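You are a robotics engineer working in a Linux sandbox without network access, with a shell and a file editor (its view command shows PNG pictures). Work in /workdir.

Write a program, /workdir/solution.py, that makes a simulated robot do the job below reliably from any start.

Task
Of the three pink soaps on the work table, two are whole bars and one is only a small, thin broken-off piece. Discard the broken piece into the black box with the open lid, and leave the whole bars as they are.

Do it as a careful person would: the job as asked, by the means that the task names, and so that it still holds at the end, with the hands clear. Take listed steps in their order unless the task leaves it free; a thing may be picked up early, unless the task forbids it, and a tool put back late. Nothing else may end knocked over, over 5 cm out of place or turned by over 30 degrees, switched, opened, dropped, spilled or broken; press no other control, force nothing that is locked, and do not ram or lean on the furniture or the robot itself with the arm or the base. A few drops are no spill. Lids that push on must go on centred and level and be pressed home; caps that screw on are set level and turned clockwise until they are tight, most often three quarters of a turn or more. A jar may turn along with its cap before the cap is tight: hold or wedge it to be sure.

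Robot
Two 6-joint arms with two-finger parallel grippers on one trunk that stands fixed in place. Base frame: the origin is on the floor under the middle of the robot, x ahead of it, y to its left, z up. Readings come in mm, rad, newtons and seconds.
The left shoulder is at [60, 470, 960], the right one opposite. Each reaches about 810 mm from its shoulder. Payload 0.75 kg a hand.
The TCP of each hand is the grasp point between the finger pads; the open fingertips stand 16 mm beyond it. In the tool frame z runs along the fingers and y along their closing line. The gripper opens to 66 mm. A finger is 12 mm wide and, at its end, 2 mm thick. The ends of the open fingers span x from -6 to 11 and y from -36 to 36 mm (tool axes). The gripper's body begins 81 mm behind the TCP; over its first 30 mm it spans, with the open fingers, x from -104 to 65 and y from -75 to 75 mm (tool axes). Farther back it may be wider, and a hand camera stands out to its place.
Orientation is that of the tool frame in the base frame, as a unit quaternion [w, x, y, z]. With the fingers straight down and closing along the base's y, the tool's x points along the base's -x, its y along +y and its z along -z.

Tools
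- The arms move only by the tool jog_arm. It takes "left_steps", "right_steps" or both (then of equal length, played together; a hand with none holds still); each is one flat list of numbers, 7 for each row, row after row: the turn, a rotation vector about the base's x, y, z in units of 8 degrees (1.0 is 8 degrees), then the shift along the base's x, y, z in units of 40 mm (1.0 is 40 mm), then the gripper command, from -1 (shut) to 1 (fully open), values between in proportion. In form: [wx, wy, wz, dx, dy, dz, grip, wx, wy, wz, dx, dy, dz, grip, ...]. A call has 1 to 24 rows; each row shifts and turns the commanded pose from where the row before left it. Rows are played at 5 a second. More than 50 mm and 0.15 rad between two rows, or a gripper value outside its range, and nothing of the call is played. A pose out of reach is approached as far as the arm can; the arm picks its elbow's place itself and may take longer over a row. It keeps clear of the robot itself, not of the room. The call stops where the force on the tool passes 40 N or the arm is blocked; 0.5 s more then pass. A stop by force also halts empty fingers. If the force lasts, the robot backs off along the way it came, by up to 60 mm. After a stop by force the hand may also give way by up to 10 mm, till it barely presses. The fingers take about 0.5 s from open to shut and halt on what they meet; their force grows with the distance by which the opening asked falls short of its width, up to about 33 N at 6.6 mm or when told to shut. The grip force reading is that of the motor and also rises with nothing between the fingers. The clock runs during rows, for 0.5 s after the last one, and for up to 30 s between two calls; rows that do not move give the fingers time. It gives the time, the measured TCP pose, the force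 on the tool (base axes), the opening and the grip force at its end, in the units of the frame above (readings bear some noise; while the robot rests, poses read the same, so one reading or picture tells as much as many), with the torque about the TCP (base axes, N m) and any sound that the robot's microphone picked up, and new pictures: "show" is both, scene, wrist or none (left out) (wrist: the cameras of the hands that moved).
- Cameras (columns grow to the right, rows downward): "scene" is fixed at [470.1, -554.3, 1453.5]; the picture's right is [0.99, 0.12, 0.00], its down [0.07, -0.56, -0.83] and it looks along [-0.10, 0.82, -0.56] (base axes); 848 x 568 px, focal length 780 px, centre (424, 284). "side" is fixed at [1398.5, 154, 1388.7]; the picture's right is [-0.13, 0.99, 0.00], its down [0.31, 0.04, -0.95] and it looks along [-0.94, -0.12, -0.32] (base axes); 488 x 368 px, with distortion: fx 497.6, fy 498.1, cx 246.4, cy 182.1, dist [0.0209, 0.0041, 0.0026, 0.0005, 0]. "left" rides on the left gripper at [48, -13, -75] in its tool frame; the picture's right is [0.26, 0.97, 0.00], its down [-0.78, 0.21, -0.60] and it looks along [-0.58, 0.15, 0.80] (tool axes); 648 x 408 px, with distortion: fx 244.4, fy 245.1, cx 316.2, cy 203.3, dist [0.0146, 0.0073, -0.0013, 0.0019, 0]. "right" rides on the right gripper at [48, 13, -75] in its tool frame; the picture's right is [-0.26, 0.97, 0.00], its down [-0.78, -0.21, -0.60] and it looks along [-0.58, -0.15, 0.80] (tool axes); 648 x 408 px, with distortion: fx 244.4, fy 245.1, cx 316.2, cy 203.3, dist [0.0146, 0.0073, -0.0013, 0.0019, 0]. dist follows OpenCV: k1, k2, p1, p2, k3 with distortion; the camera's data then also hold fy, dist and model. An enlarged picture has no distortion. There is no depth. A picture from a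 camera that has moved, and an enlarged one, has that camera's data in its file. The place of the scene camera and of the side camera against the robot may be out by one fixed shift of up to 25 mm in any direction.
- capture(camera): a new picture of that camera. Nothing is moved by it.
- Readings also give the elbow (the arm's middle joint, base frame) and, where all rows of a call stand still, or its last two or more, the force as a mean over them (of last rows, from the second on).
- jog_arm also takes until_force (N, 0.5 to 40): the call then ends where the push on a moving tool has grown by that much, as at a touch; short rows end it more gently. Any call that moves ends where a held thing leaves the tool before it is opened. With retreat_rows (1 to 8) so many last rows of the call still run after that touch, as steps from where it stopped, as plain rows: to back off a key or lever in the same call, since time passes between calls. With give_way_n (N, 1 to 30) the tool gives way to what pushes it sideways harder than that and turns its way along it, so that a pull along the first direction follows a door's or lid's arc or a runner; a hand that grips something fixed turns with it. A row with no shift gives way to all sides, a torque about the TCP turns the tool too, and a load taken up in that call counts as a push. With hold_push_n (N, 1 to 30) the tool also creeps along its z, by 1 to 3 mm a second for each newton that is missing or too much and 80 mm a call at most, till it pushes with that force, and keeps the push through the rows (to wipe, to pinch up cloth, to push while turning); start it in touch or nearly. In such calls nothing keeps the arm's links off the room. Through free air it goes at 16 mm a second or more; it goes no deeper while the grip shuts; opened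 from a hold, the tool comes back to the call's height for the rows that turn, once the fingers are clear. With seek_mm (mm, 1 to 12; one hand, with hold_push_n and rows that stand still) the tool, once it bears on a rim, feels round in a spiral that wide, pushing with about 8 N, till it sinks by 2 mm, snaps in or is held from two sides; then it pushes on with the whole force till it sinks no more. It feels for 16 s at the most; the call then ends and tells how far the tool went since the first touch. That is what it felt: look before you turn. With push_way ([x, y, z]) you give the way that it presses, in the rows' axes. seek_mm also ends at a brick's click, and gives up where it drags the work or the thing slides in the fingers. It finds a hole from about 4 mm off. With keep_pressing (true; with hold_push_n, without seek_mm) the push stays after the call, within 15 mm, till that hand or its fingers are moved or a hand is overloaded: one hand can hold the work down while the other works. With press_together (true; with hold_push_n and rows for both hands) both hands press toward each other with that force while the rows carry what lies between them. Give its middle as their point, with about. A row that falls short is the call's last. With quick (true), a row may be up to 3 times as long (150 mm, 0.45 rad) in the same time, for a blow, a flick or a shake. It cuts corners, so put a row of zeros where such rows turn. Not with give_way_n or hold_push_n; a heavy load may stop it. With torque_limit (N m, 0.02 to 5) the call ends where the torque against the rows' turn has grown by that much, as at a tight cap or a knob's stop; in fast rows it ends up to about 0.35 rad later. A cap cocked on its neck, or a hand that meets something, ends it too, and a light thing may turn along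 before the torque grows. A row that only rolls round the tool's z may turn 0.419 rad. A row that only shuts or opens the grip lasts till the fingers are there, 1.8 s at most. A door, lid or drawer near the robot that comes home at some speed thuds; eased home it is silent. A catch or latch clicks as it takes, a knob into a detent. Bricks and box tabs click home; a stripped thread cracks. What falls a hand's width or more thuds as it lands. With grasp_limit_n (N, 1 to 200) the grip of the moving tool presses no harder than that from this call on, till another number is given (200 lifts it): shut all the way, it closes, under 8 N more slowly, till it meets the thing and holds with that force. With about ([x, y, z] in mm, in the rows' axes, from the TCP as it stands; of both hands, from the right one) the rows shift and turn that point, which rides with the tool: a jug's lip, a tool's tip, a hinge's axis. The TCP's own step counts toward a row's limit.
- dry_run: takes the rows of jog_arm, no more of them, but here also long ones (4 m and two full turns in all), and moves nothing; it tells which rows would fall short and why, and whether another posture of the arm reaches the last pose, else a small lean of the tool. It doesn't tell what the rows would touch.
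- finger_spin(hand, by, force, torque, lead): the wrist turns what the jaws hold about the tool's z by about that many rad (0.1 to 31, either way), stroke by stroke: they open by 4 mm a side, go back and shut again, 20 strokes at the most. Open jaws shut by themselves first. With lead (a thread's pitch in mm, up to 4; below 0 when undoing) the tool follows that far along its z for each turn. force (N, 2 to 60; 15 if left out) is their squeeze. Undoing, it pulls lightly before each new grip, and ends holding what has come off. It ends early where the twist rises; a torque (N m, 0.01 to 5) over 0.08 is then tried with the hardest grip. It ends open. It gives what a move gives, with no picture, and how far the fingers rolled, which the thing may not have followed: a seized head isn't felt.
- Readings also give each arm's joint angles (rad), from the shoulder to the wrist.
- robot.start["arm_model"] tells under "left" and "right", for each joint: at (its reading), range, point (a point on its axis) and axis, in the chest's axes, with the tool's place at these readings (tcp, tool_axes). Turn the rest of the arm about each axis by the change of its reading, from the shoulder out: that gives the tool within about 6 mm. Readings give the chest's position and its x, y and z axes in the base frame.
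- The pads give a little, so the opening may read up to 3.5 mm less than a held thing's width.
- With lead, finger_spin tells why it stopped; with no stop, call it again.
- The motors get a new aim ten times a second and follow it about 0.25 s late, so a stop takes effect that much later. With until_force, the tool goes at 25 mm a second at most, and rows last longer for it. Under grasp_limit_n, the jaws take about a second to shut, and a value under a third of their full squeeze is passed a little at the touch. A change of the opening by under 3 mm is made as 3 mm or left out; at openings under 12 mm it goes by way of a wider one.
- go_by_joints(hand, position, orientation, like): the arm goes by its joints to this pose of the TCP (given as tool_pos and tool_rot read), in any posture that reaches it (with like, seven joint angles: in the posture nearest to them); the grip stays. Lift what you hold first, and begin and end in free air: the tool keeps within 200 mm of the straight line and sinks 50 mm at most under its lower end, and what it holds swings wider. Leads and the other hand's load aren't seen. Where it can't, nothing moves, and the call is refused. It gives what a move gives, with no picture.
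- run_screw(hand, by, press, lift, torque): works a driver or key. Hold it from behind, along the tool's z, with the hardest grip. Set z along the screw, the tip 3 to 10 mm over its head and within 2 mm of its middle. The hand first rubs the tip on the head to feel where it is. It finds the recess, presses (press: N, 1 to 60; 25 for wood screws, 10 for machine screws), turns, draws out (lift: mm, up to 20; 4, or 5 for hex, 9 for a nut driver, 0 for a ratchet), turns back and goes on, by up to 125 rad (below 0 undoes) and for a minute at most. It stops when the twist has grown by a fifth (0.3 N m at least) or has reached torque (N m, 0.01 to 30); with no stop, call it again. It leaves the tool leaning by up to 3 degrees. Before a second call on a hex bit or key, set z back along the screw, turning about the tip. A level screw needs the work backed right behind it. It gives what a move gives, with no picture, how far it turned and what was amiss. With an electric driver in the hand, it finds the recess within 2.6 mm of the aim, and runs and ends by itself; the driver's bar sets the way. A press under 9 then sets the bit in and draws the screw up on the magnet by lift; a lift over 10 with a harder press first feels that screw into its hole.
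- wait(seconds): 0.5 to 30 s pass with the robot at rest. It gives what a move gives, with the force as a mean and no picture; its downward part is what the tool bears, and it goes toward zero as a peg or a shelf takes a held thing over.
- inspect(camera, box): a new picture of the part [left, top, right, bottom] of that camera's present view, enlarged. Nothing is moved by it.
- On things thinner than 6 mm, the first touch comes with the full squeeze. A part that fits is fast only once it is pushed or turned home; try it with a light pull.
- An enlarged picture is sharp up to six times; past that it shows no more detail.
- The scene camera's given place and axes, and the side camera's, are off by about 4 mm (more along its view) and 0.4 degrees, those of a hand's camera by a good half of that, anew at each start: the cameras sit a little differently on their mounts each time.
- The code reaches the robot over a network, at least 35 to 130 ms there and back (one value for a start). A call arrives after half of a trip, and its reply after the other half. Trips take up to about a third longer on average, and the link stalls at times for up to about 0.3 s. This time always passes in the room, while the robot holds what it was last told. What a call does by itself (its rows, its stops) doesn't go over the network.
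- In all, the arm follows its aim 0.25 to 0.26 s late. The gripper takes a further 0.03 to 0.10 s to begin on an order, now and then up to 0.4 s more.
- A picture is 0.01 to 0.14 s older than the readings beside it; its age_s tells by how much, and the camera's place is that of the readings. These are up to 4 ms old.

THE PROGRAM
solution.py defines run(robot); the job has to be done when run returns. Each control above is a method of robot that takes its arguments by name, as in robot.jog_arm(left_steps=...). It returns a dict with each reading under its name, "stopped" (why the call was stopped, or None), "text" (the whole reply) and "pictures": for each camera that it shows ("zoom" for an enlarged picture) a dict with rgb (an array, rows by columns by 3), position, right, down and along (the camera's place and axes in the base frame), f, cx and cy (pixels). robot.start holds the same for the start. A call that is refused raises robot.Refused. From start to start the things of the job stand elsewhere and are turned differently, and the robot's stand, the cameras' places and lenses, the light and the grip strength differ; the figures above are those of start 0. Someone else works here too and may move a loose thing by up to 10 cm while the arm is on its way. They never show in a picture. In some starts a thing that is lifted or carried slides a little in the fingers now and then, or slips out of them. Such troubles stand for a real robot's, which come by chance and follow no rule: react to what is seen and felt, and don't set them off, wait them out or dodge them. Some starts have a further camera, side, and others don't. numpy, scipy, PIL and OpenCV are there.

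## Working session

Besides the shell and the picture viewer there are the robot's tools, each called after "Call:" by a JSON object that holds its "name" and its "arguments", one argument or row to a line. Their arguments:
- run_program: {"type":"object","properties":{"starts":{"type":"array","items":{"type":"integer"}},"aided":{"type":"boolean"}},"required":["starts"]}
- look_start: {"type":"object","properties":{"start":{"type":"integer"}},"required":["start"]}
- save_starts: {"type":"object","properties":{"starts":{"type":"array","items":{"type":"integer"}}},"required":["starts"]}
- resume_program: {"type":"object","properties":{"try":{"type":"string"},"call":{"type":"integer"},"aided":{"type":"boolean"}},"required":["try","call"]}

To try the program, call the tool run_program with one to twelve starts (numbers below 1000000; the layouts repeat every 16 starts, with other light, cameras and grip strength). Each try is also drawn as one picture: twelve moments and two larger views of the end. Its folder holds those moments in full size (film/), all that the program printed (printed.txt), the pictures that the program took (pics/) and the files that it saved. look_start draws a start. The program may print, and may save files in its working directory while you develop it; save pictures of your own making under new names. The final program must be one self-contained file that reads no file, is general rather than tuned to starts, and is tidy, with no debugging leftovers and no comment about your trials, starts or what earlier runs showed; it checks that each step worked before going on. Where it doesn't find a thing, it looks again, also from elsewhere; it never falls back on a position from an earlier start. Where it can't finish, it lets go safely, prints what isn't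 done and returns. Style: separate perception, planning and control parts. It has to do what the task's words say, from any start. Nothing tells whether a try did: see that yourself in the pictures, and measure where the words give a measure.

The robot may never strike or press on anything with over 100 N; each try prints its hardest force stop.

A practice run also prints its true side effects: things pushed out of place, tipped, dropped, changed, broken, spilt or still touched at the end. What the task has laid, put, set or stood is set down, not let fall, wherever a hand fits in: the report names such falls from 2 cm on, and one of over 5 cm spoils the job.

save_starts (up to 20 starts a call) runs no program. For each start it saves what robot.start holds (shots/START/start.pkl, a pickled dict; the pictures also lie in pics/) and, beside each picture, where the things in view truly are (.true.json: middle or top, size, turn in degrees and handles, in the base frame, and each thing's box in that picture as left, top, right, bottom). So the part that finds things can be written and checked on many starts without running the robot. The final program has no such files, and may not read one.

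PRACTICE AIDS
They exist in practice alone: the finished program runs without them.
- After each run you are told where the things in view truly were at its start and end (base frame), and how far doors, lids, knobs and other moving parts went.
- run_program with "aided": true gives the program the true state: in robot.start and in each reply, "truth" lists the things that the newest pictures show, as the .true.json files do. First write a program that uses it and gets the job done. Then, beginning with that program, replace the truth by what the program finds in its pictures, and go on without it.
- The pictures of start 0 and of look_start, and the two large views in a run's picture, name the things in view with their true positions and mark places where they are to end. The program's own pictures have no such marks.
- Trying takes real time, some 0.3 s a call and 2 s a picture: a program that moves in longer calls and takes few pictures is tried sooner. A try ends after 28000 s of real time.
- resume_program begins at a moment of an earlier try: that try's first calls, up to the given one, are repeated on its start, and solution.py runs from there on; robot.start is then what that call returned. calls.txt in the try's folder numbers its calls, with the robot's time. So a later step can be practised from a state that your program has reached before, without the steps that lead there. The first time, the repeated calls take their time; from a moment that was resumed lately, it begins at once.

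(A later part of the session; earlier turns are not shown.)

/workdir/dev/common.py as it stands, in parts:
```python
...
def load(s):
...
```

Call:
{"name": "run_program", "arguments": {
  "starts": [110400,123457,138210,141395,156788,162741,177014,189223,193448,204617,218730,225931],
  "aided": false
}}

```text
start 110400: the program ran to its end; ended at 98 s after 53 calls; force stops 0; side effects: none; picture: runs/018_start110400/film.png
truly, at the start (base frame, mm): soap end middle [385.0, 154.0, 847.0], turned -123.0 degrees; cotton pad box middle [570.0, -34.0, 891.0], turned 24.0 degrees; soap bar middle [400.0, 230.0, 858.0], turned 90.0 degrees; soap bar middle [400.0, -20.0, 858.0], turned 160.0 degrees; cotton pad box lid middle [561.0, -13.0, 984.0], turned to 80.0 degrees (shut 0.0, open 80.0); sewing machine crank middle [630.0, 267.0, 1040.0], turned to -0.0 degrees (shut 0.0, open 360.0); sewing machine stitch length dial middle [570.0, 335.0, 950.0], turned to 0.0 degrees (shut 0.0, open 120.0)
truly, at the end (base frame, mm): cotton pad box middle [572.0, -34.0, 891.0], turned 25.0 degrees; soap bar middle [400.0, 230.0, 858.0], turned 90.0 degrees; sewing machine stitch length dial middle [570.0, 335.0, 950.0], turned to 0.0 degrees (shut 0.0, open 120.0); sewing machine crank middle [630.0, 267.0, 1040.0], turned to -0.0 degrees (shut 0.0, open 360.0); linen napkin middle [519.0, -379.0, 852.0], its own corners [[659.0, -508.0, 853.0], [649.0, -248.0, 853.0], [386.0, -254.0, 853.0], [396.0, -514.0, 853.0]], 100% lying open; soap bar middle [400.0, -20.0, 858.0], turned 160.0 degrees; cotton pad box lid middle [563.0, -13.0, 984.0], turned to 80.0 degrees (shut 0.0, open 80.0)
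truly, parts that move: cotton pad box lid turns from 0 (shut) to 80 (open) degrees: 80 at the start, 80 to 80 on the way, 80 at the end; sewing machine crank turns from 0 (shut) to 360 (open) degrees: -0 at the start, -0 to -0 on the way, -0 at the end; sewing machine stitch length dial turns from 0 (shut) to 120 (open) degrees: 0 at the start, 0 to 0 on the way, 0 at the end; work table notions top drawer slides from 0 (shut) to 350 (open) mm: 0 at the start, 0 to 0 on the way, 0 at the end
Done: the broken piece lies in the box, and the hands are clear.

start 123457: the program ran to its end; ended at 93 s after 54 calls; force stops 0; side effects: none; picture: runs/018_start123457/film.png
truly, at the start (base frame, mm): soap end middle [504.0, 0.0, 847.0], turned 19.0 degrees; cotton pad box middle [523.0, -99.0, 891.0], turned 23.0 degrees; soap bar middle [400.0, 180.0, 858.0], turned 90.0 degrees; cotton pad box lid middle [514.0, -78.0, 984.0], turned to 80.0 degrees (shut 0.0, open 80.0); soap bar middle [400.0, -70.0, 858.0], turned 160.0 degrees; sewing machine crank middle [630.0, 218.0, 1040.0], turned to -0.0 degrees (shut 0.0, open 360.0); sewing machine stitch length dial middle [570.0, 285.0, 950.0], turned to 0.0 degrees (shut 0.0, open 120.0)
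truly, at the end (base frame, mm): soap end middle [517.0, -103.0, 851.0], turned -135.0 degrees; cotton pad box middle [523.0, -98.0, 891.0], turned 23.0 degrees; soap bar middle [400.0, 180.0, 858.0], turned 90.0 degrees; sewing machine stitch length dial middle [570.0, 285.0, 950.0], turned to 0.0 degrees (shut 0.0, open 120.0); cotton pad box lid middle [514.0, -77.0, 984.0], turned to 80.0 degrees (shut 0.0, open 80.0); sewing machine crank middle [630.0, 218.0, 1040.0], turned to -0.0 degrees (shut 0.0, open 360.0); soap bar middle [400.0, -70.0, 858.0], turned 160.0 degrees; linen napkin middle [519.0, -428.0, 852.0], its own corners [[659.0, -558.0, 853.0], [649.0, -297.0, 853.0], [386.0, -304.0, 853.0], [396.0, -564.0, 853.0]], 100% lying open; thread spool middle [370.0, 620.0, 865.0], turned 90.0 degrees; presser foot middle [633.0, 536.0, 1060.0], slid to 0.0 (shut 0.0, open 25.0); needle bar middle [612.0, 536.0, 955.0], slid to 0.0 (shut 0.0, open 22.0)
truly, parts that move: cotton pad box lid turns from 0 (shut) to 80 (open) degrees: 80 at the start, 80 to 80 on the way, 80 at the end; sewing machine crank turns from 0 (shut) to 360 (open) degrees: -0 at the start, -0 to -0 on the way, -0 at the end; sewing machine stitch length dial turns from 0 (shut) to 120 (open) degrees: 0 at the start, 0 to 0 on the way, 0 at the end; presser foot slides from 0 (shut) to 25 (open) mm: 0 at the start, 0 to 0 on the way, 0 at the end; needle bar slides from 0 (shut) to 22 (open) mm: 0 at the start, 0 to 0 on the way, 0 at the end; work table notions top drawer slides from 0 (shut) to 350 (open) mm: 0 at the start, 0 to 0 on the way, 0 at the end
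Done: the broken piece lies in the box, and the hands are clear.

start 138210: the program ran to its end; ended at 90 s after 56 calls; force stops 0; side effects: none; picture: runs/018_start138210/film.png
truly, at the start (base frame, mm): soap end middle [438.0, 92.0, 847.0], turned 127.0 degrees; cotton pad box middle [571.0, 100.0, 891.0], turned -118.0 degrees; soap bar middle [450.0, 180.0, 858.0], turned 90.0 degrees; soap bar middle [450.0, -70.0, 858.0], turned 160.0 degrees; cotton pad box lid middle [591.0, 89.0, 984.0], turned to 80.0 degrees (shut 0.0, open 80.0); sewing machine stitch length dial middle [620.0, 285.0, 950.0], turned to 0.0 degrees (shut 0.0, open 120.0); sewing machine crank middle [680.0, 218.0, 1040.0], turned to -0.0 degrees (shut 0.0, open 360.0)
truly, at the end (base frame, mm): cotton pad box middle [571.0, 100.0, 891.0], turned -118.0 degrees; soap bar middle [450.0, 180.0, 858.0], turned 90.0 degrees; sewing machine stitch length dial middle [620.0, 285.0, 950.0], turned to 0.0 degrees (shut 0.0, open 120.0); soap bar middle [450.0, -70.0, 858.0], turned 160.0 degrees; cotton pad box lid middle [591.0, 89.0, 984.0], turned to 80.0 degrees (shut 0.0, open 80.0); sewing machine crank middle [680.0, 218.0, 1040.0], turned to -0.0 degrees (shut 0.0, open 360.0); linen napkin middle [569.0, -428.0, 852.0], its own corners [[709.0, -558.0, 853.0], [699.0, -297.0, 853.0], [436.0, -304.0, 853.0], [446.0, -564.0, 853.0]], 100% lying open; thread spool middle [420.0, 620.0, 865.0], turned 90.0 degrees
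truly, parts that move: cotton pad box lid turns from 0 (shut) to 80 (open) degrees: 80 at the start, 80 to 80 on the way, 80 at the end; sewing machine stitch length dial turns from 0 (shut) to 120 (open) degrees: 0 at the start, 0 to 0 on the way, 0 at the end; sewing machine crank turns from 0 (shut) to 360 (open) degrees: -0 at the start, -0 to -0 on the way, -0 at the end; work table notions top drawer slides from 0 (shut) to 350 (open) mm: 0 at the start, 0 to 0 on the way, 0 at the end; needle bar slides from 0 (shut) to 22 (open) mm: 0 at the start, 0 to 0 on the way, 0 at the end; presser foot slides from 0 (shut) to 25 (open) mm: 0 at the start, 0 to 0 on the way, 0 at the end
Done: the broken piece lies in the box, and the hands are clear.

start 141395: the program ran to its end; ended at 102 s after 62 calls; force stops 0; side effects: none; picture: runs/018_start141395/film.png
truly, at the start (base frame, mm): soap end middle [408.0, 116.0, 847.0], turned 47.0 degrees; cotton pad box middle [618.0, 159.0, 891.0], turned 15.0 degrees; soap bar middle [450.0, 230.0, 858.0], turned 90.0 degrees; cotton pad box lid middle [612.0, 181.0, 984.0], turned to 80.0 degrees (shut 0.0, open 80.0); sewing machine stitch length dial middle [620.0, 335.0, 950.0], turned to 0.0 degrees (shut 0.0, open 120.0); sewing machine crank middle [680.0, 267.0, 1040.0], turned to -0.0 degrees (shut 0.0, open 360.0); linen napkin middle [569.0, -379.0, 852.0], its own corners [[709.0, -508.0, 853.0], [699.0, -248.0, 853.0], [436.0, -254.0, 853.0], [446.0, -514.0, 853.0]], 100% lying open; soap bar middle [450.0, -20.0, 858.0], turned 160.0 degrees
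truly, at the end (base frame, mm): cotton pad box middle [617.0, 159.0, 891.0], turned 15.0 degrees; soap bar middle [450.0, 230.0, 858.0], turned 90.0 degrees; cotton pad box lid middle [611.0, 181.0, 984.0], turned to 80.0 degrees (shut 0.0, open 80.0); sewing machine stitch length dial middle [620.0, 335.0, 950.0], turned to 0.0 degrees (shut 0.0, open 120.0); linen napkin middle [569.0, -379.0, 852.0], its own corners [[709.0, -508.0, 853.0], [699.0, -248.0, 853.0], [436.0, -254.0, 853.0], [446.0, -514.0, 853.0]], 100% lying open; sewing machine crank middle [680.0, 267.0, 1040.0], turned to -0.0 degrees (shut 0.0, open 360.0); soap bar middle [450.0, -20.0, 858.0], turned 160.0 degrees
truly, parts that move: cotton pad box lid turns from 0 (shut) to 80 (open) degrees: 80 at the start, 80 to 80 on the way, 80 at the end; sewing machine stitch length dial turns from 0 (shut) to 120 (open) degrees: 0 at the start, 0 to 0 on the way, 0 at the end; sewing machine crank turns from 0 (shut) to 360 (open) degrees: -0 at the start, -0 to -0 on the way, -0 at the end; work table notions top drawer slides from 0 (shut) to 350 (open) mm: 0 at the start, 0 to 0 on the way, 0 at the end; presser foot slides from 0 (shut) to 25 (open) mm: 0 at the start, 0 to 0 on the way, 0 at the end; needle bar slides from 0 (shut) to 22 (open) mm: 0 at the start, 0 to 0 on the way, 0 at the end
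Done: the broken piece lies in the box, and the hands are clear.

start 156788: the program ran to its end; ended at 84 s after 49 calls; force stops 0; side effects: none; picture: runs/018_start156788/film.png
truly, at the start (base frame, mm): soap end middle [559.0, 101.0, 847.0], turned 55.0 degrees; cotton pad box middle [605.0, -91.0, 891.0], turned -74.0 degrees; thread spool middle [420.0, 675.0, 865.0], turned 90.0 degrees; thread spool middle [420.0, 620.0, 865.0], turned 90.0 degrees; soap bar middle [450.0, -70.0, 858.0], turned 160.0 degrees; cotton pad box lid middle [627.0, -85.0, 984.0], turned to 80.0 degrees (shut 0.0, open 80.0); soap bar middle [450.0, 180.0, 858.0], turned 90.0 degrees; winder crank middle [616.0, 843.0, 950.0], turned to -0.0 degrees (shut 0.0, open 360.0); presser foot middle [684.0, 536.0, 1060.0], slid to 0.0 (shut 0.0, open 25.0)
truly, at the end (base frame, mm): cotton pad box middle [605.0, -91.0, 891.0], turned -74.0 degrees; soap bar middle [450.0, 180.0, 858.0], turned 90.0 degrees; sewing machine stitch length dial middle [620.0, 285.0, 950.0], turned to 0.0 degrees (shut 0.0, open 120.0); soap bar middle [450.0, -70.0, 858.0], turned 160.0 degrees; sewing machine crank middle [680.0, 217.0, 1040.0], turned to -0.0 degrees (shut 0.0, open 360.0); linen napkin middle [569.0, -429.0, 852.0], its own corners [[709.0, -558.0, 853.0], [699.0, -298.0, 853.0], [436.0, -304.0, 853.0], [446.0, -564.0, 853.0]], 100% lying open
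truly, parts that move: cotton pad box lid turns from 0 (shut) to 80 (open) degrees: 80 at the start, 80 to 80 on the way, 80 at the end; winder crank turns from 0 (shut) to 360 (open) degrees: -0 at the start, -0 to -0 on the way, -0 at the end; presser foot slides from 0 (shut) to 25 (open) mm: 0 at the start, 0 to 0 on the way, 0 at the end; sewing machine stitch length dial turns from 0 (shut) to 120 (open) degrees: 0 at the start, 0 to 0 on the way, 0 at the end; sewing machine crank turns from 0 (shut) to 360 (open) degrees: -0 at the start, -0 to -0 on the way, -0 at the end; work table notions top drawer slides from 0 (shut) to 350 (open) mm: 0 at the start, 0 to 0 on the way, 0 at the end; needle bar slides from 0 (shut) to 22 (open) mm: 0 at the start, 0 to 0 on the way, 0 at the end
Done: the broken piece lies in the box, and the hands are clear.

start 162741: the program ran to its end; ended at 92 s after 58 calls; force stops 0; side effects: none; picture: runs/018_start162741/film.png
truly, at the start (base frame, mm): soap end middle [366.0, 25.0, 847.0], turned 21.0 degrees; cotton pad box middle [562.0, -22.0, 891.0], turned 155.0 degrees; soap bar middle [400.0, 130.0, 858.0], turned 90.0 degrees; soap bar middle [400.0, -120.0, 858.0], turned 160.0 degrees; cotton pad box lid middle [552.0, -43.0, 984.0], turned to 80.0 degrees (shut 0.0, open 80.0); sewing machine stitch length dial middle [570.0, 235.0, 950.0], turned to 0.0 degrees (shut 0.0, open 120.0); sewing machine crank middle [630.0, 167.0, 1040.0], turned to -0.0 degrees (shut 0.0, open 360.0)
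truly, at the end (base frame, mm): soap end middle [571.0, -36.0, 851.0], turned -90.0 degrees; cotton pad box middle [562.0, -21.0, 891.0], turned 154.0 degrees; soap bar middle [400.0, -120.0, 858.0], turned 160.0 degrees; soap bar middle [400.0, 130.0, 858.0], turned 90.0 degrees; sewing machine stitch length dial middle [570.0, 235.0, 950.0], turned to 0.0 degrees (shut 0.0, open 120.0); thread spool middle [370.0, 570.0, 865.0], turned 90.0 degrees; sewing machine crank middle [630.0, 167.0, 1040.0], turned to -0.0 degrees (shut 0.0, open 360.0); linen napkin middle [519.0, -479.0, 852.0], its own corners [[659.0, -608.0, 853.0], [649.0, -348.0, 853.0], [386.0, -354.0, 853.0], [396.0, -614.0, 853.0]], 100% lying open; cotton pad box lid middle [552.0, -42.0, 984.0], turned to 80.0 degrees (shut 0.0, open 80.0); presser foot middle [634.0, 486.0, 1060.0], slid to 0.0 (shut 0.0, open 25.0); needle bar middle [612.0, 486.0, 955.0], slid to 0.0 (shut 0.0, open 22.0); thread spool middle [370.0, 625.0, 865.0], turned 90.0 degrees
truly, parts that move: cotton pad box lid turns from 0 (shut) to 80 (open) degrees: 80 at the start, 80 to 80 on the way, 80 at the end; sewing machine stitch length dial turns from 0 (shut) to 120 (open) degrees: 0 at the start, 0 to 0 on the way, 0 at the end; sewing machine crank turns from 0 (shut) to 360 (open) degrees: -0 at the start, -0 to -0 on the way, -0 at the end; presser foot slides from 0 (shut) to 25 (open) mm: 0 at the start, 0 to 0 on the way, 0 at the end; needle bar slides from 0 (shut) to 22 (open) mm: 0 at the start, 0 to 0 on the way, 0 at the end; work table notions top drawer slides from 0 (shut) to 350 (open) mm: 0 at the start, 0 to 0 on the way, 0 at the end
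Done: the broken piece lies in the box, and the hands are clear.

start 177014: the program ran to its end; ended at 85 s after 54 calls; force stops 0; side effects: none; picture: runs/018_start177014/film.png
truly, at the start (base frame, mm): soap end middle [496.0, 205.0, 847.0], turned -152.0 degrees; cotton pad box middle [563.0, 25.0, 891.0], turned 25.0 degrees; soap bar middle [400.0, 280.0, 858.0], turned 90.0 degrees; sewing machine crank middle [630.0, 317.0, 1040.0], turned to -0.0 degrees (shut 0.0, open 360.0); sewing machine stitch length dial middle [570.0, 385.0, 950.0], turned to 0.0 degrees (shut 0.0, open 120.0); cotton pad box lid middle [553.0, 46.0, 984.0], turned to 80.0 degrees (shut 0.0, open 80.0); soap bar middle [400.0, 30.0, 858.0], turned 160.0 degrees; linen napkin middle [519.0, -329.0, 852.0], its own corners [[659.0, -458.0, 853.0], [649.0, -198.0, 853.0], [386.0, -204.0, 853.0], [396.0, -464.0, 853.0]], 100% lying open; checked cloth middle [508.0, -638.0, 853.0], its own corners [[622.0, -772.0, 853.0], [643.0, -534.0, 853.0], [402.0, -510.0, 853.0], [381.0, -748.0, 853.0]], 100% lying open
truly, at the end (base frame, mm): cotton pad box middle [563.0, 25.0, 891.0], turned 25.0 degrees; soap bar middle [400.0, 280.0, 858.0], turned 90.0 degrees; sewing machine stitch length dial middle [570.0, 385.0, 950.0], turned to 0.0 degrees (shut 0.0, open 120.0); linen napkin middle [519.0, -329.0, 852.0], its own corners [[659.0, -458.0, 853.0], [649.0, -198.0, 853.0], [386.0, -204.0, 853.0], [396.0, -464.0, 853.0]], 100% lying open; sewing machine crank middle [630.0, 317.0, 1040.0], turned to -0.0 degrees (shut 0.0, open 360.0); cotton pad box lid middle [554.0, 46.0, 984.0], turned to 80.0 degrees (shut 0.0, open 80.0); soap bar middle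 [400.0, 30.0, 858.0], turned 160.0 degrees
truly, parts that move: sewing machine crank turns from 0 (shut) to 360 (open) degrees: -0 at the start, -0 to -0 on the way, -0 at the end; sewing machine stitch length dial turns from 0 (shut) to 120 (open) degrees: 0 at the start, 0 to 0 on the way, 0 at the end; cotton pad box lid turns from 0 (shut) to 80 (open) degrees: 80 at the start, 80 to 80 on the way, 80 at the end; work table notions top drawer slides from 0 (shut) to 350 (open) mm: 0 at the start, 0 to 0 on the way, 0 at the end; needle bar slides from 0 (shut) to 22 (open) mm: 0 at the start, 0 to 0 on the way, 0 at the end
Done: the broken piece lies in the box, and the hands are clear.

start 189223: the program ran to its end; ended at 83 s after 55 calls; force stops 0; side effects: none; picture: runs/018_start189223/film.png
truly, at the start (base frame, mm): soap end middle [362.0, 97.0, 847.0], turned -62.0 degrees; cotton pad box middle [573.0, -144.0, 891.0], turned -13.0 degrees; soap bar middle [400.0, -70.0, 858.0], turned 160.0 degrees; soap bar middle [400.0, 180.0, 858.0], turned 90.0 degrees; cotton pad box lid middle [578.0, -122.0, 984.0], turned to 80.0 degrees (shut 0.0, open 80.0); sewing machine crank middle [630.0, 217.0, 1040.0], turned to -0.0 degrees (shut 0.0, open 360.0); sewing machine stitch length dial middle [570.0, 285.0, 950.0], turned to 0.0 degrees (shut 0.0, open 120.0)
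truly, at the end (base frame, mm): cotton pad box middle [573.0, -144.0, 891.0], turned -13.0 degrees; soap bar middle [400.0, 180.0, 858.0], turned 90.0 degrees; sewing machine stitch length dial middle [570.0, 285.0, 950.0], turned to 0.0 degrees (shut 0.0, open 120.0); sewing machine crank middle [630.0, 217.0, 1040.0], turned to -0.0 degrees (shut 0.0, open 360.0); cotton pad box lid middle [578.0, -122.0, 984.0], turned to 80.0 degrees (shut 0.0, open 80.0); soap bar middle [400.0, -70.0, 858.0], turned 160.0 degrees; linen napkin middle [519.0, -429.0, 852.0], its own corners [[659.0, -558.0, 853.0], [649.0, -298.0, 853.0], [386.0, -304.0, 853.0], [396.0, -564.0, 853.0]], 100% lying open; thread spool middle [370.0, 620.0, 865.0], turned 90.0 degrees; presser foot middle [634.0, 536.0, 1060.0], slid to 0.0 (shut 0.0, open 25.0)
truly, parts that move: cotton pad box lid turns from 0 (shut) to 80 (open) degrees: 80 at the start, 80 to 80 on the way, 80 at the end; sewing machine crank turns from 0 (shut) to 360 (open) degrees: -0 at the start, -0 to -0 on the way, -0 at the end; sewing machine stitch length dial turns from 0 (shut) to 120 (open) degrees: 0 at the start, 0 to 0 on the way, 0 at the end; presser foot slides from 0 (shut) to 25 (open) mm: 0 at the start, 0 to 0 on the way, 0 at the end; work table notions top drawer slides from 0 (shut) to 350 (open) mm: 0 at the start, 0 to 0 on the way, 0 at the end
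Done: the broken piece lies in the box, and the hands are clear.

start 193448: the program ran to its end; ended at 98 s after 58 calls; force stops 0; side effects: none; picture: runs/018_start193448/film.png
truly, at the start (base frame, mm): soap end middle [410.0, 110.0, 847.0], turned -2.0 degrees; cotton pad box middle [586.0, 51.0, 891.0], turned -42.0 degrees; soap bar middle [450.0, 230.0, 858.0], turned 90.0 degrees; soap bar middle [450.0, -20.0, 858.0], turned 160.0 degrees; cotton pad box lid middle [601.0, 68.0, 984.0], turned to 80.0 degrees (shut 0.0, open 80.0); sewing machine crank middle [680.0, 267.0, 1040.0], turned to -0.0 degrees (shut 0.0, open 360.0); sewing machine stitch length dial middle [620.0, 335.0, 950.0], turned to 0.0 degrees (shut 0.0, open 120.0)
truly, at the end (base frame, mm): soap end middle [566.0, 52.0, 867.0], turned -81.0 degrees; cotton pad box middle [586.0, 51.0, 891.0], turned -42.0 degrees; soap bar middle [450.0, 230.0, 858.0], turned 90.0 degrees; sewing machine stitch length dial middle [620.0, 335.0, 950.0], turned to 0.0 degrees (shut 0.0, open 120.0); linen napkin middle [569.0, -379.0, 852.0], its own corners [[709.0, -508.0, 853.0], [699.0, -248.0, 853.0], [436.0, -254.0, 853.0], [446.0, -514.0, 853.0]], 100% lying open; sewing machine crank middle [680.0, 267.0, 1040.0], turned to -0.0 degrees (shut 0.0, open 360.0); cotton pad box lid middle [601.0, 68.0, 984.0], turned to 80.0 degrees (shut 0.0, open 80.0); soap bar middle [450.0, -20.0, 858.0], turned 160.0 degrees
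truly, parts that move: cotton pad box lid turns from 0 (shut) to 80 (open) degrees: 80 at the start, 80 to 80 on the way, 80 at the end; sewing machine crank turns from 0 (shut) to 360 (open) degrees: -0 at the start, -0 to -0 on the way, -0 at the end; sewing machine stitch length dial turns from 0 (shut) to 120 (open) degrees: 0 at the start, 0 to 0 on the way, 0 at the end; work table notions top drawer slides from 0 (shut) to 350 (open) mm: 0 at the start, 0 to 0 on the way, 0 at the end
Done: the broken piece lies in the box, and the hands are clear.

start 204617: the program ran to its end; ended at 110 s after 65 calls; force stops 0; side effects: none; picture: runs/018_start204617/film.png
truly, at the start (base frame, mm): soap end middle [364.0, 78.0, 847.0], turned -151.0 degrees; cotton pad box middle [567.0, 0.0, 891.0], turned -134.0 degrees; soap bar middle [400.0, 180.0, 858.0], turned 90.0 degrees; soap bar middle [400.0, -70.0, 858.0], turned 160.0 degrees; sewing machine stitch length dial middle [570.0, 285.0, 950.0], turned to 0.0 degrees (shut 0.0, open 120.0); sewing machine crank middle [630.0, 217.0, 1040.0], turned to -0.0 degrees (shut 0.0, open 360.0); cotton pad box lid middle [583.0, -16.0, 984.0], turned to 80.0 degrees (shut 0.0, open 80.0)
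truly, at the end (base frame, mm): cotton pad box middle [568.0, 0.0, 891.0], turned -134.0 degrees; soap bar middle [400.0, 180.0, 858.0], turned 90.0 degrees; sewing machine stitch length dial middle [570.0, 285.0, 950.0], turned to 0.0 degrees (shut 0.0, open 120.0); sewing machine crank middle [630.0, 217.0, 1040.0], turned to -0.0 degrees (shut 0.0, open 360.0); soap bar middle [400.0, -70.0, 858.0], turned 160.0 degrees; linen napkin middle [519.0, -429.0, 852.0], its own corners [[659.0, -558.0, 853.0], [649.0, -298.0, 853.0], [386.0, -304.0, 853.0], [396.0, -564.0, 853.0]], 100% lying open; thread spool middle [370.0, 620.0, 865.0], turned 90.0 degrees; presser foot middle [634.0, 536.0, 1060.0], slid to 0.0 (shut 0.0, open 25.0); needle bar middle [612.0, 536.0, 955.0], slid to 0.0 (shut 0.0, open 22.0)
truly, parts that move: sewing machine stitch length dial turns from 0 (shut) to 120 (open) degrees: 0 at the start, 0 to 0 on the way, 0 at the end; sewing machine crank turns from 0 (shut) to 360 (open) degrees: -0 at the start, -0 to -0 on the way, -0 at the end; cotton pad box lid turns from 0 (shut) to 80 (open) degrees: 80 at the start, 80 to 80 on the way, 80 at the end; presser foot slides from 0 (shut) to 25 (open) mm: 0 at the start, 0 to 0 on the way, 0 at the end; work table notions top drawer slides from 0 (shut) to 350 (open) mm: 0 at the start, 0 to 0 on the way, 0 at the end; needle bar slides from 0 (shut) to 22 (open) mm: 0 at the start, 0 to 0 on the way, 0 at the end
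Done: the broken piece lies in the box, and the hands are clear.

start 218730: the program ran to its end; ended at 78 s after 51 calls; force stops 0; side effects: none; picture: runs/018_start218730/film.png
truly, at the start (base frame, mm): soap end middle [368.0, 43.0, 847.0], turned -125.0 degrees; cotton pad box middle [528.0, -94.0, 891.0], turned 125.0 degrees; cotton pad box lid middle [509.0, -107.0, 984.0], turned to 80.0 degrees (shut 0.0, open 80.0); soap bar middle [400.0, 180.0, 858.0], turned 90.0 degrees; soap bar middle [400.0, -70.0, 858.0], turned 160.0 degrees; sewing machine crank middle [630.0, 217.0, 1040.0], turned to -0.0 degrees (shut 0.0, open 360.0); sewing machine stitch length dial middle [570.0, 285.0, 950.0], turned to 0.0 degrees (shut 0.0, open 120.0); linen napkin middle [519.0, -429.0, 852.0], its own corners [[659.0, -558.0, 853.0], [649.0, -298.0, 853.0], [386.0, -304.0, 853.0], [396.0, -564.0, 853.0]], 100% lying open
truly, at the end (base frame, mm): soap end middle [535.0, -95.0, 851.0], turned 16.0 degrees; cotton pad box middle [527.0, -93.0, 891.0], turned 126.0 degrees; soap bar middle [400.0, 180.0, 858.0], turned 90.0 degrees; cotton pad box lid middle [508.0, -106.0, 984.0], turned to 80.0 degrees (shut 0.0, open 80.0); sewing machine stitch length dial middle [570.0, 285.0, 950.0], turned to 0.0 degrees (shut 0.0, open 120.0); sewing machine crank middle [630.0, 217.0, 1040.0], turned to -0.0 degrees (shut 0.0, open 360.0); soap bar middle [400.0, -70.0, 858.0], turned 160.0 degrees; linen napkin middle [519.0, -429.0, 852.0], its own corners [[659.0, -558.0, 853.0], [649.0, -298.0, 853.0], [386.0, -304.0, 853.0], [396.0, -564.0, 853.0]], 100% lying open; thread spool middle [370.0, 620.0, 865.0], turned 90.0 degrees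; presser foot middle [634.0, 536.0, 1060.0], slid to 0.0 (shut 0.0, open 25.0); needle bar middle [612.0, 536.0, 955.0], slid to 0.0 (shut 0.0, open 22.0)
truly, parts that move: cotton pad box lid turns from 0 (shut) to 80 (open) degrees: 80 at the start, 80 to 80 on the way, 80 at the end; sewing machine crank turns from 0 (shut) to 360 (open) degrees: -0 at the start, -0 to -0 on the way, -0 at the end; sewing machine stitch length dial turns from 0 (shut) to 120 (open) degrees: 0 at the start, 0 to 0 on the way, 0 at the end; presser foot slides from 0 (shut) to 25 (open) mm: 0 at the start, 0 to 0 on the way, 0 at the end; needle bar slides from 0 (shut) to 22 (open) mm: 0 at the start, 0 to 0 on the way, 0 at the end; work table notions top drawer slides from 0 (shut) to 350 (open) mm: 0 at the start, 0 to 0 on the way, 0 at the end
Done: the broken piece lies in the box, and the hands are clear.

start 225931: the program ran to its end; ended at 80 s after 49 calls; force stops 0; side effects: none; picture: runs/018_start225931/film.png
truly, at the start (base frame, mm): soap end middle [485.0, 11.0, 847.0], turned -97.0 degrees; cotton pad box middle [561.0, -155.0, 891.0], turned -56.0 degrees; soap bar middle [400.0, 130.0, 858.0], turned 90.0 degrees; soap bar middle [400.0, -120.0, 858.0], turned 160.0 degrees; cotton pad box lid middle [580.0, -142.0, 984.0], turned to 80.0 degrees (shut 0.0, open 80.0); sewing machine crank middle [630.0, 167.0, 1040.0], turned to -0.0 degrees (shut 0.0, open 360.0); sewing machine stitch length dial middle [570.0, 235.0, 950.0], turned to 0.0 degrees (shut 0.0, open 120.0)
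truly, at the end (base frame, mm): cotton pad box middle [561.0, -155.0, 891.0], turned -56.0 degrees; soap bar middle [400.0, 130.0, 858.0], turned 90.0 degrees; soap bar middle [400.0, -120.0, 858.0], turned 160.0 degrees; sewing machine stitch length dial middle [570.0, 235.0, 950.0], turned to 0.0 degrees (shut 0.0, open 120.0); cotton pad box lid middle [580.0, -142.0, 984.0], turned to 80.0 degrees (shut 0.0, open 80.0); thread spool middle [370.0, 570.0, 865.0], turned 90.0 degrees; sewing machine crank middle [630.0, 167.0, 1040.0], turned to -0.0 degrees (shut 0.0, open 360.0); presser foot middle [634.0, 486.0, 1060.0], slid to 0.0 (shut 0.0, open 25.0); linen napkin middle [519.0, -479.0, 852.0], its own corners [[659.0, -608.0, 853.0], [649.0, -348.0, 853.0], [386.0, -354.0, 853.0], [396.0, -614.0, 853.0]], 100% lying open; needle bar middle [612.0, 486.0, 955.0], slid to 0.0 (shut 0.0, open 22.0); thread spool middle [370.0, 625.0, 865.0], turned 90.0 degrees
truly, parts that move: cotton pad box lid turns from 0 (shut) to 80 (open) degrees: 80 at the start, 80 to 80 on the way, 80 at the end; sewing machine crank turns from 0 (shut) to 360 (open) degrees: -0 at the start, -0 to -0 on the way, -0 at the end; sewing machine stitch length dial turns from 0 (shut) to 120 (open) degrees: 0 at the start, 0 to 0 on the way, 0 at the end; presser foot slides from 0 (shut) to 25 (open) mm: 0 at the start, 0 to 0 on the way, 0 at the end; needle bar slides from 0 (shut) to 22 (open) mm: 0 at the start, 0 to 0 on the way, 0 at the end; work table notions top drawer slides from 0 (shut) to 350 (open) mm: 0 at the start, 0 to 0 on the way, 0 at the end
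Done: the broken piece lies in the box, and the hands are clear.
```

```bash
cd /workdir && cat > dev/inbox2.py <<'E'
"""per try: brightened crop round the box in the hand picture after the release, and the last scene picture"""
import sys, glob, os, re, json, cv2, numpy as np
tiles=[]
for arg in sys.argv[2:]:
    s,x,y=arg.split(':'); d=sorted(glob.glob('/workdir/runs/*_start'+s))[-1]
    pics=sorted(glob.glob(d+'/pics/*.png')); idx={}
    for p in pics:
        n,c=re.match(r'(\d+)_(\w+)\.png',os.path.basename(p)).groups(); idx.setdefault(int(n),[]).append((c,p))
    p=[v[0][1] for n,v in sorted(idx.items()) if len(v)==1 and v[0][0] in('left','right')][-1]
    j=json.load(open(p[:-4]+'.json')); c=(np.array([float(x),float(y),915.])-j['position'])@np.array([j['right'],j['down'],j['along']]).T
    u=c[:2]/c[2]*j['f']+(j['cx'],j['cy']); r=int(95*j['f']/c[2])
    h=cv2.GaussianBlur(cv2.imread(p).astype(np.float32),(0,0),0.9)
    b=cv2.getRectSubPix(h,(2*r,2*r),tuple(map(float,u)))
    b=cv2.resize(np.clip(255*(b/110.)**0.55,0,255).astype(np.uint8),(300,300),interpolation=cv2.INTER_CUBIC)
    sc=cv2.resize(cv2.imread([q for q in pics if q.endswith('scene.png')][-1]),(448,300),interpolation=cv2.INTER_AREA)
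    cv2.putText(sc,s,(4,18),0,0.6,(0,255,255),2); tiles.append(np.hstack([b,sc]))
if len(tiles)%2: tiles.append(0*tiles[0])
cv2.imwrite(sys.argv[1],np.vstack([np.hstack(tiles[i:i+2]) for i in range(0,len(tiles),2)]))
E
python dev/inbox2.py dev/inbox_018.png 110400:572:-34 138210:571:100 141395:617:159 156788:605:-91 177014:563:25 189223:573:-144 204617:568:0 225931:561:-155
```

```text
(no output)
```

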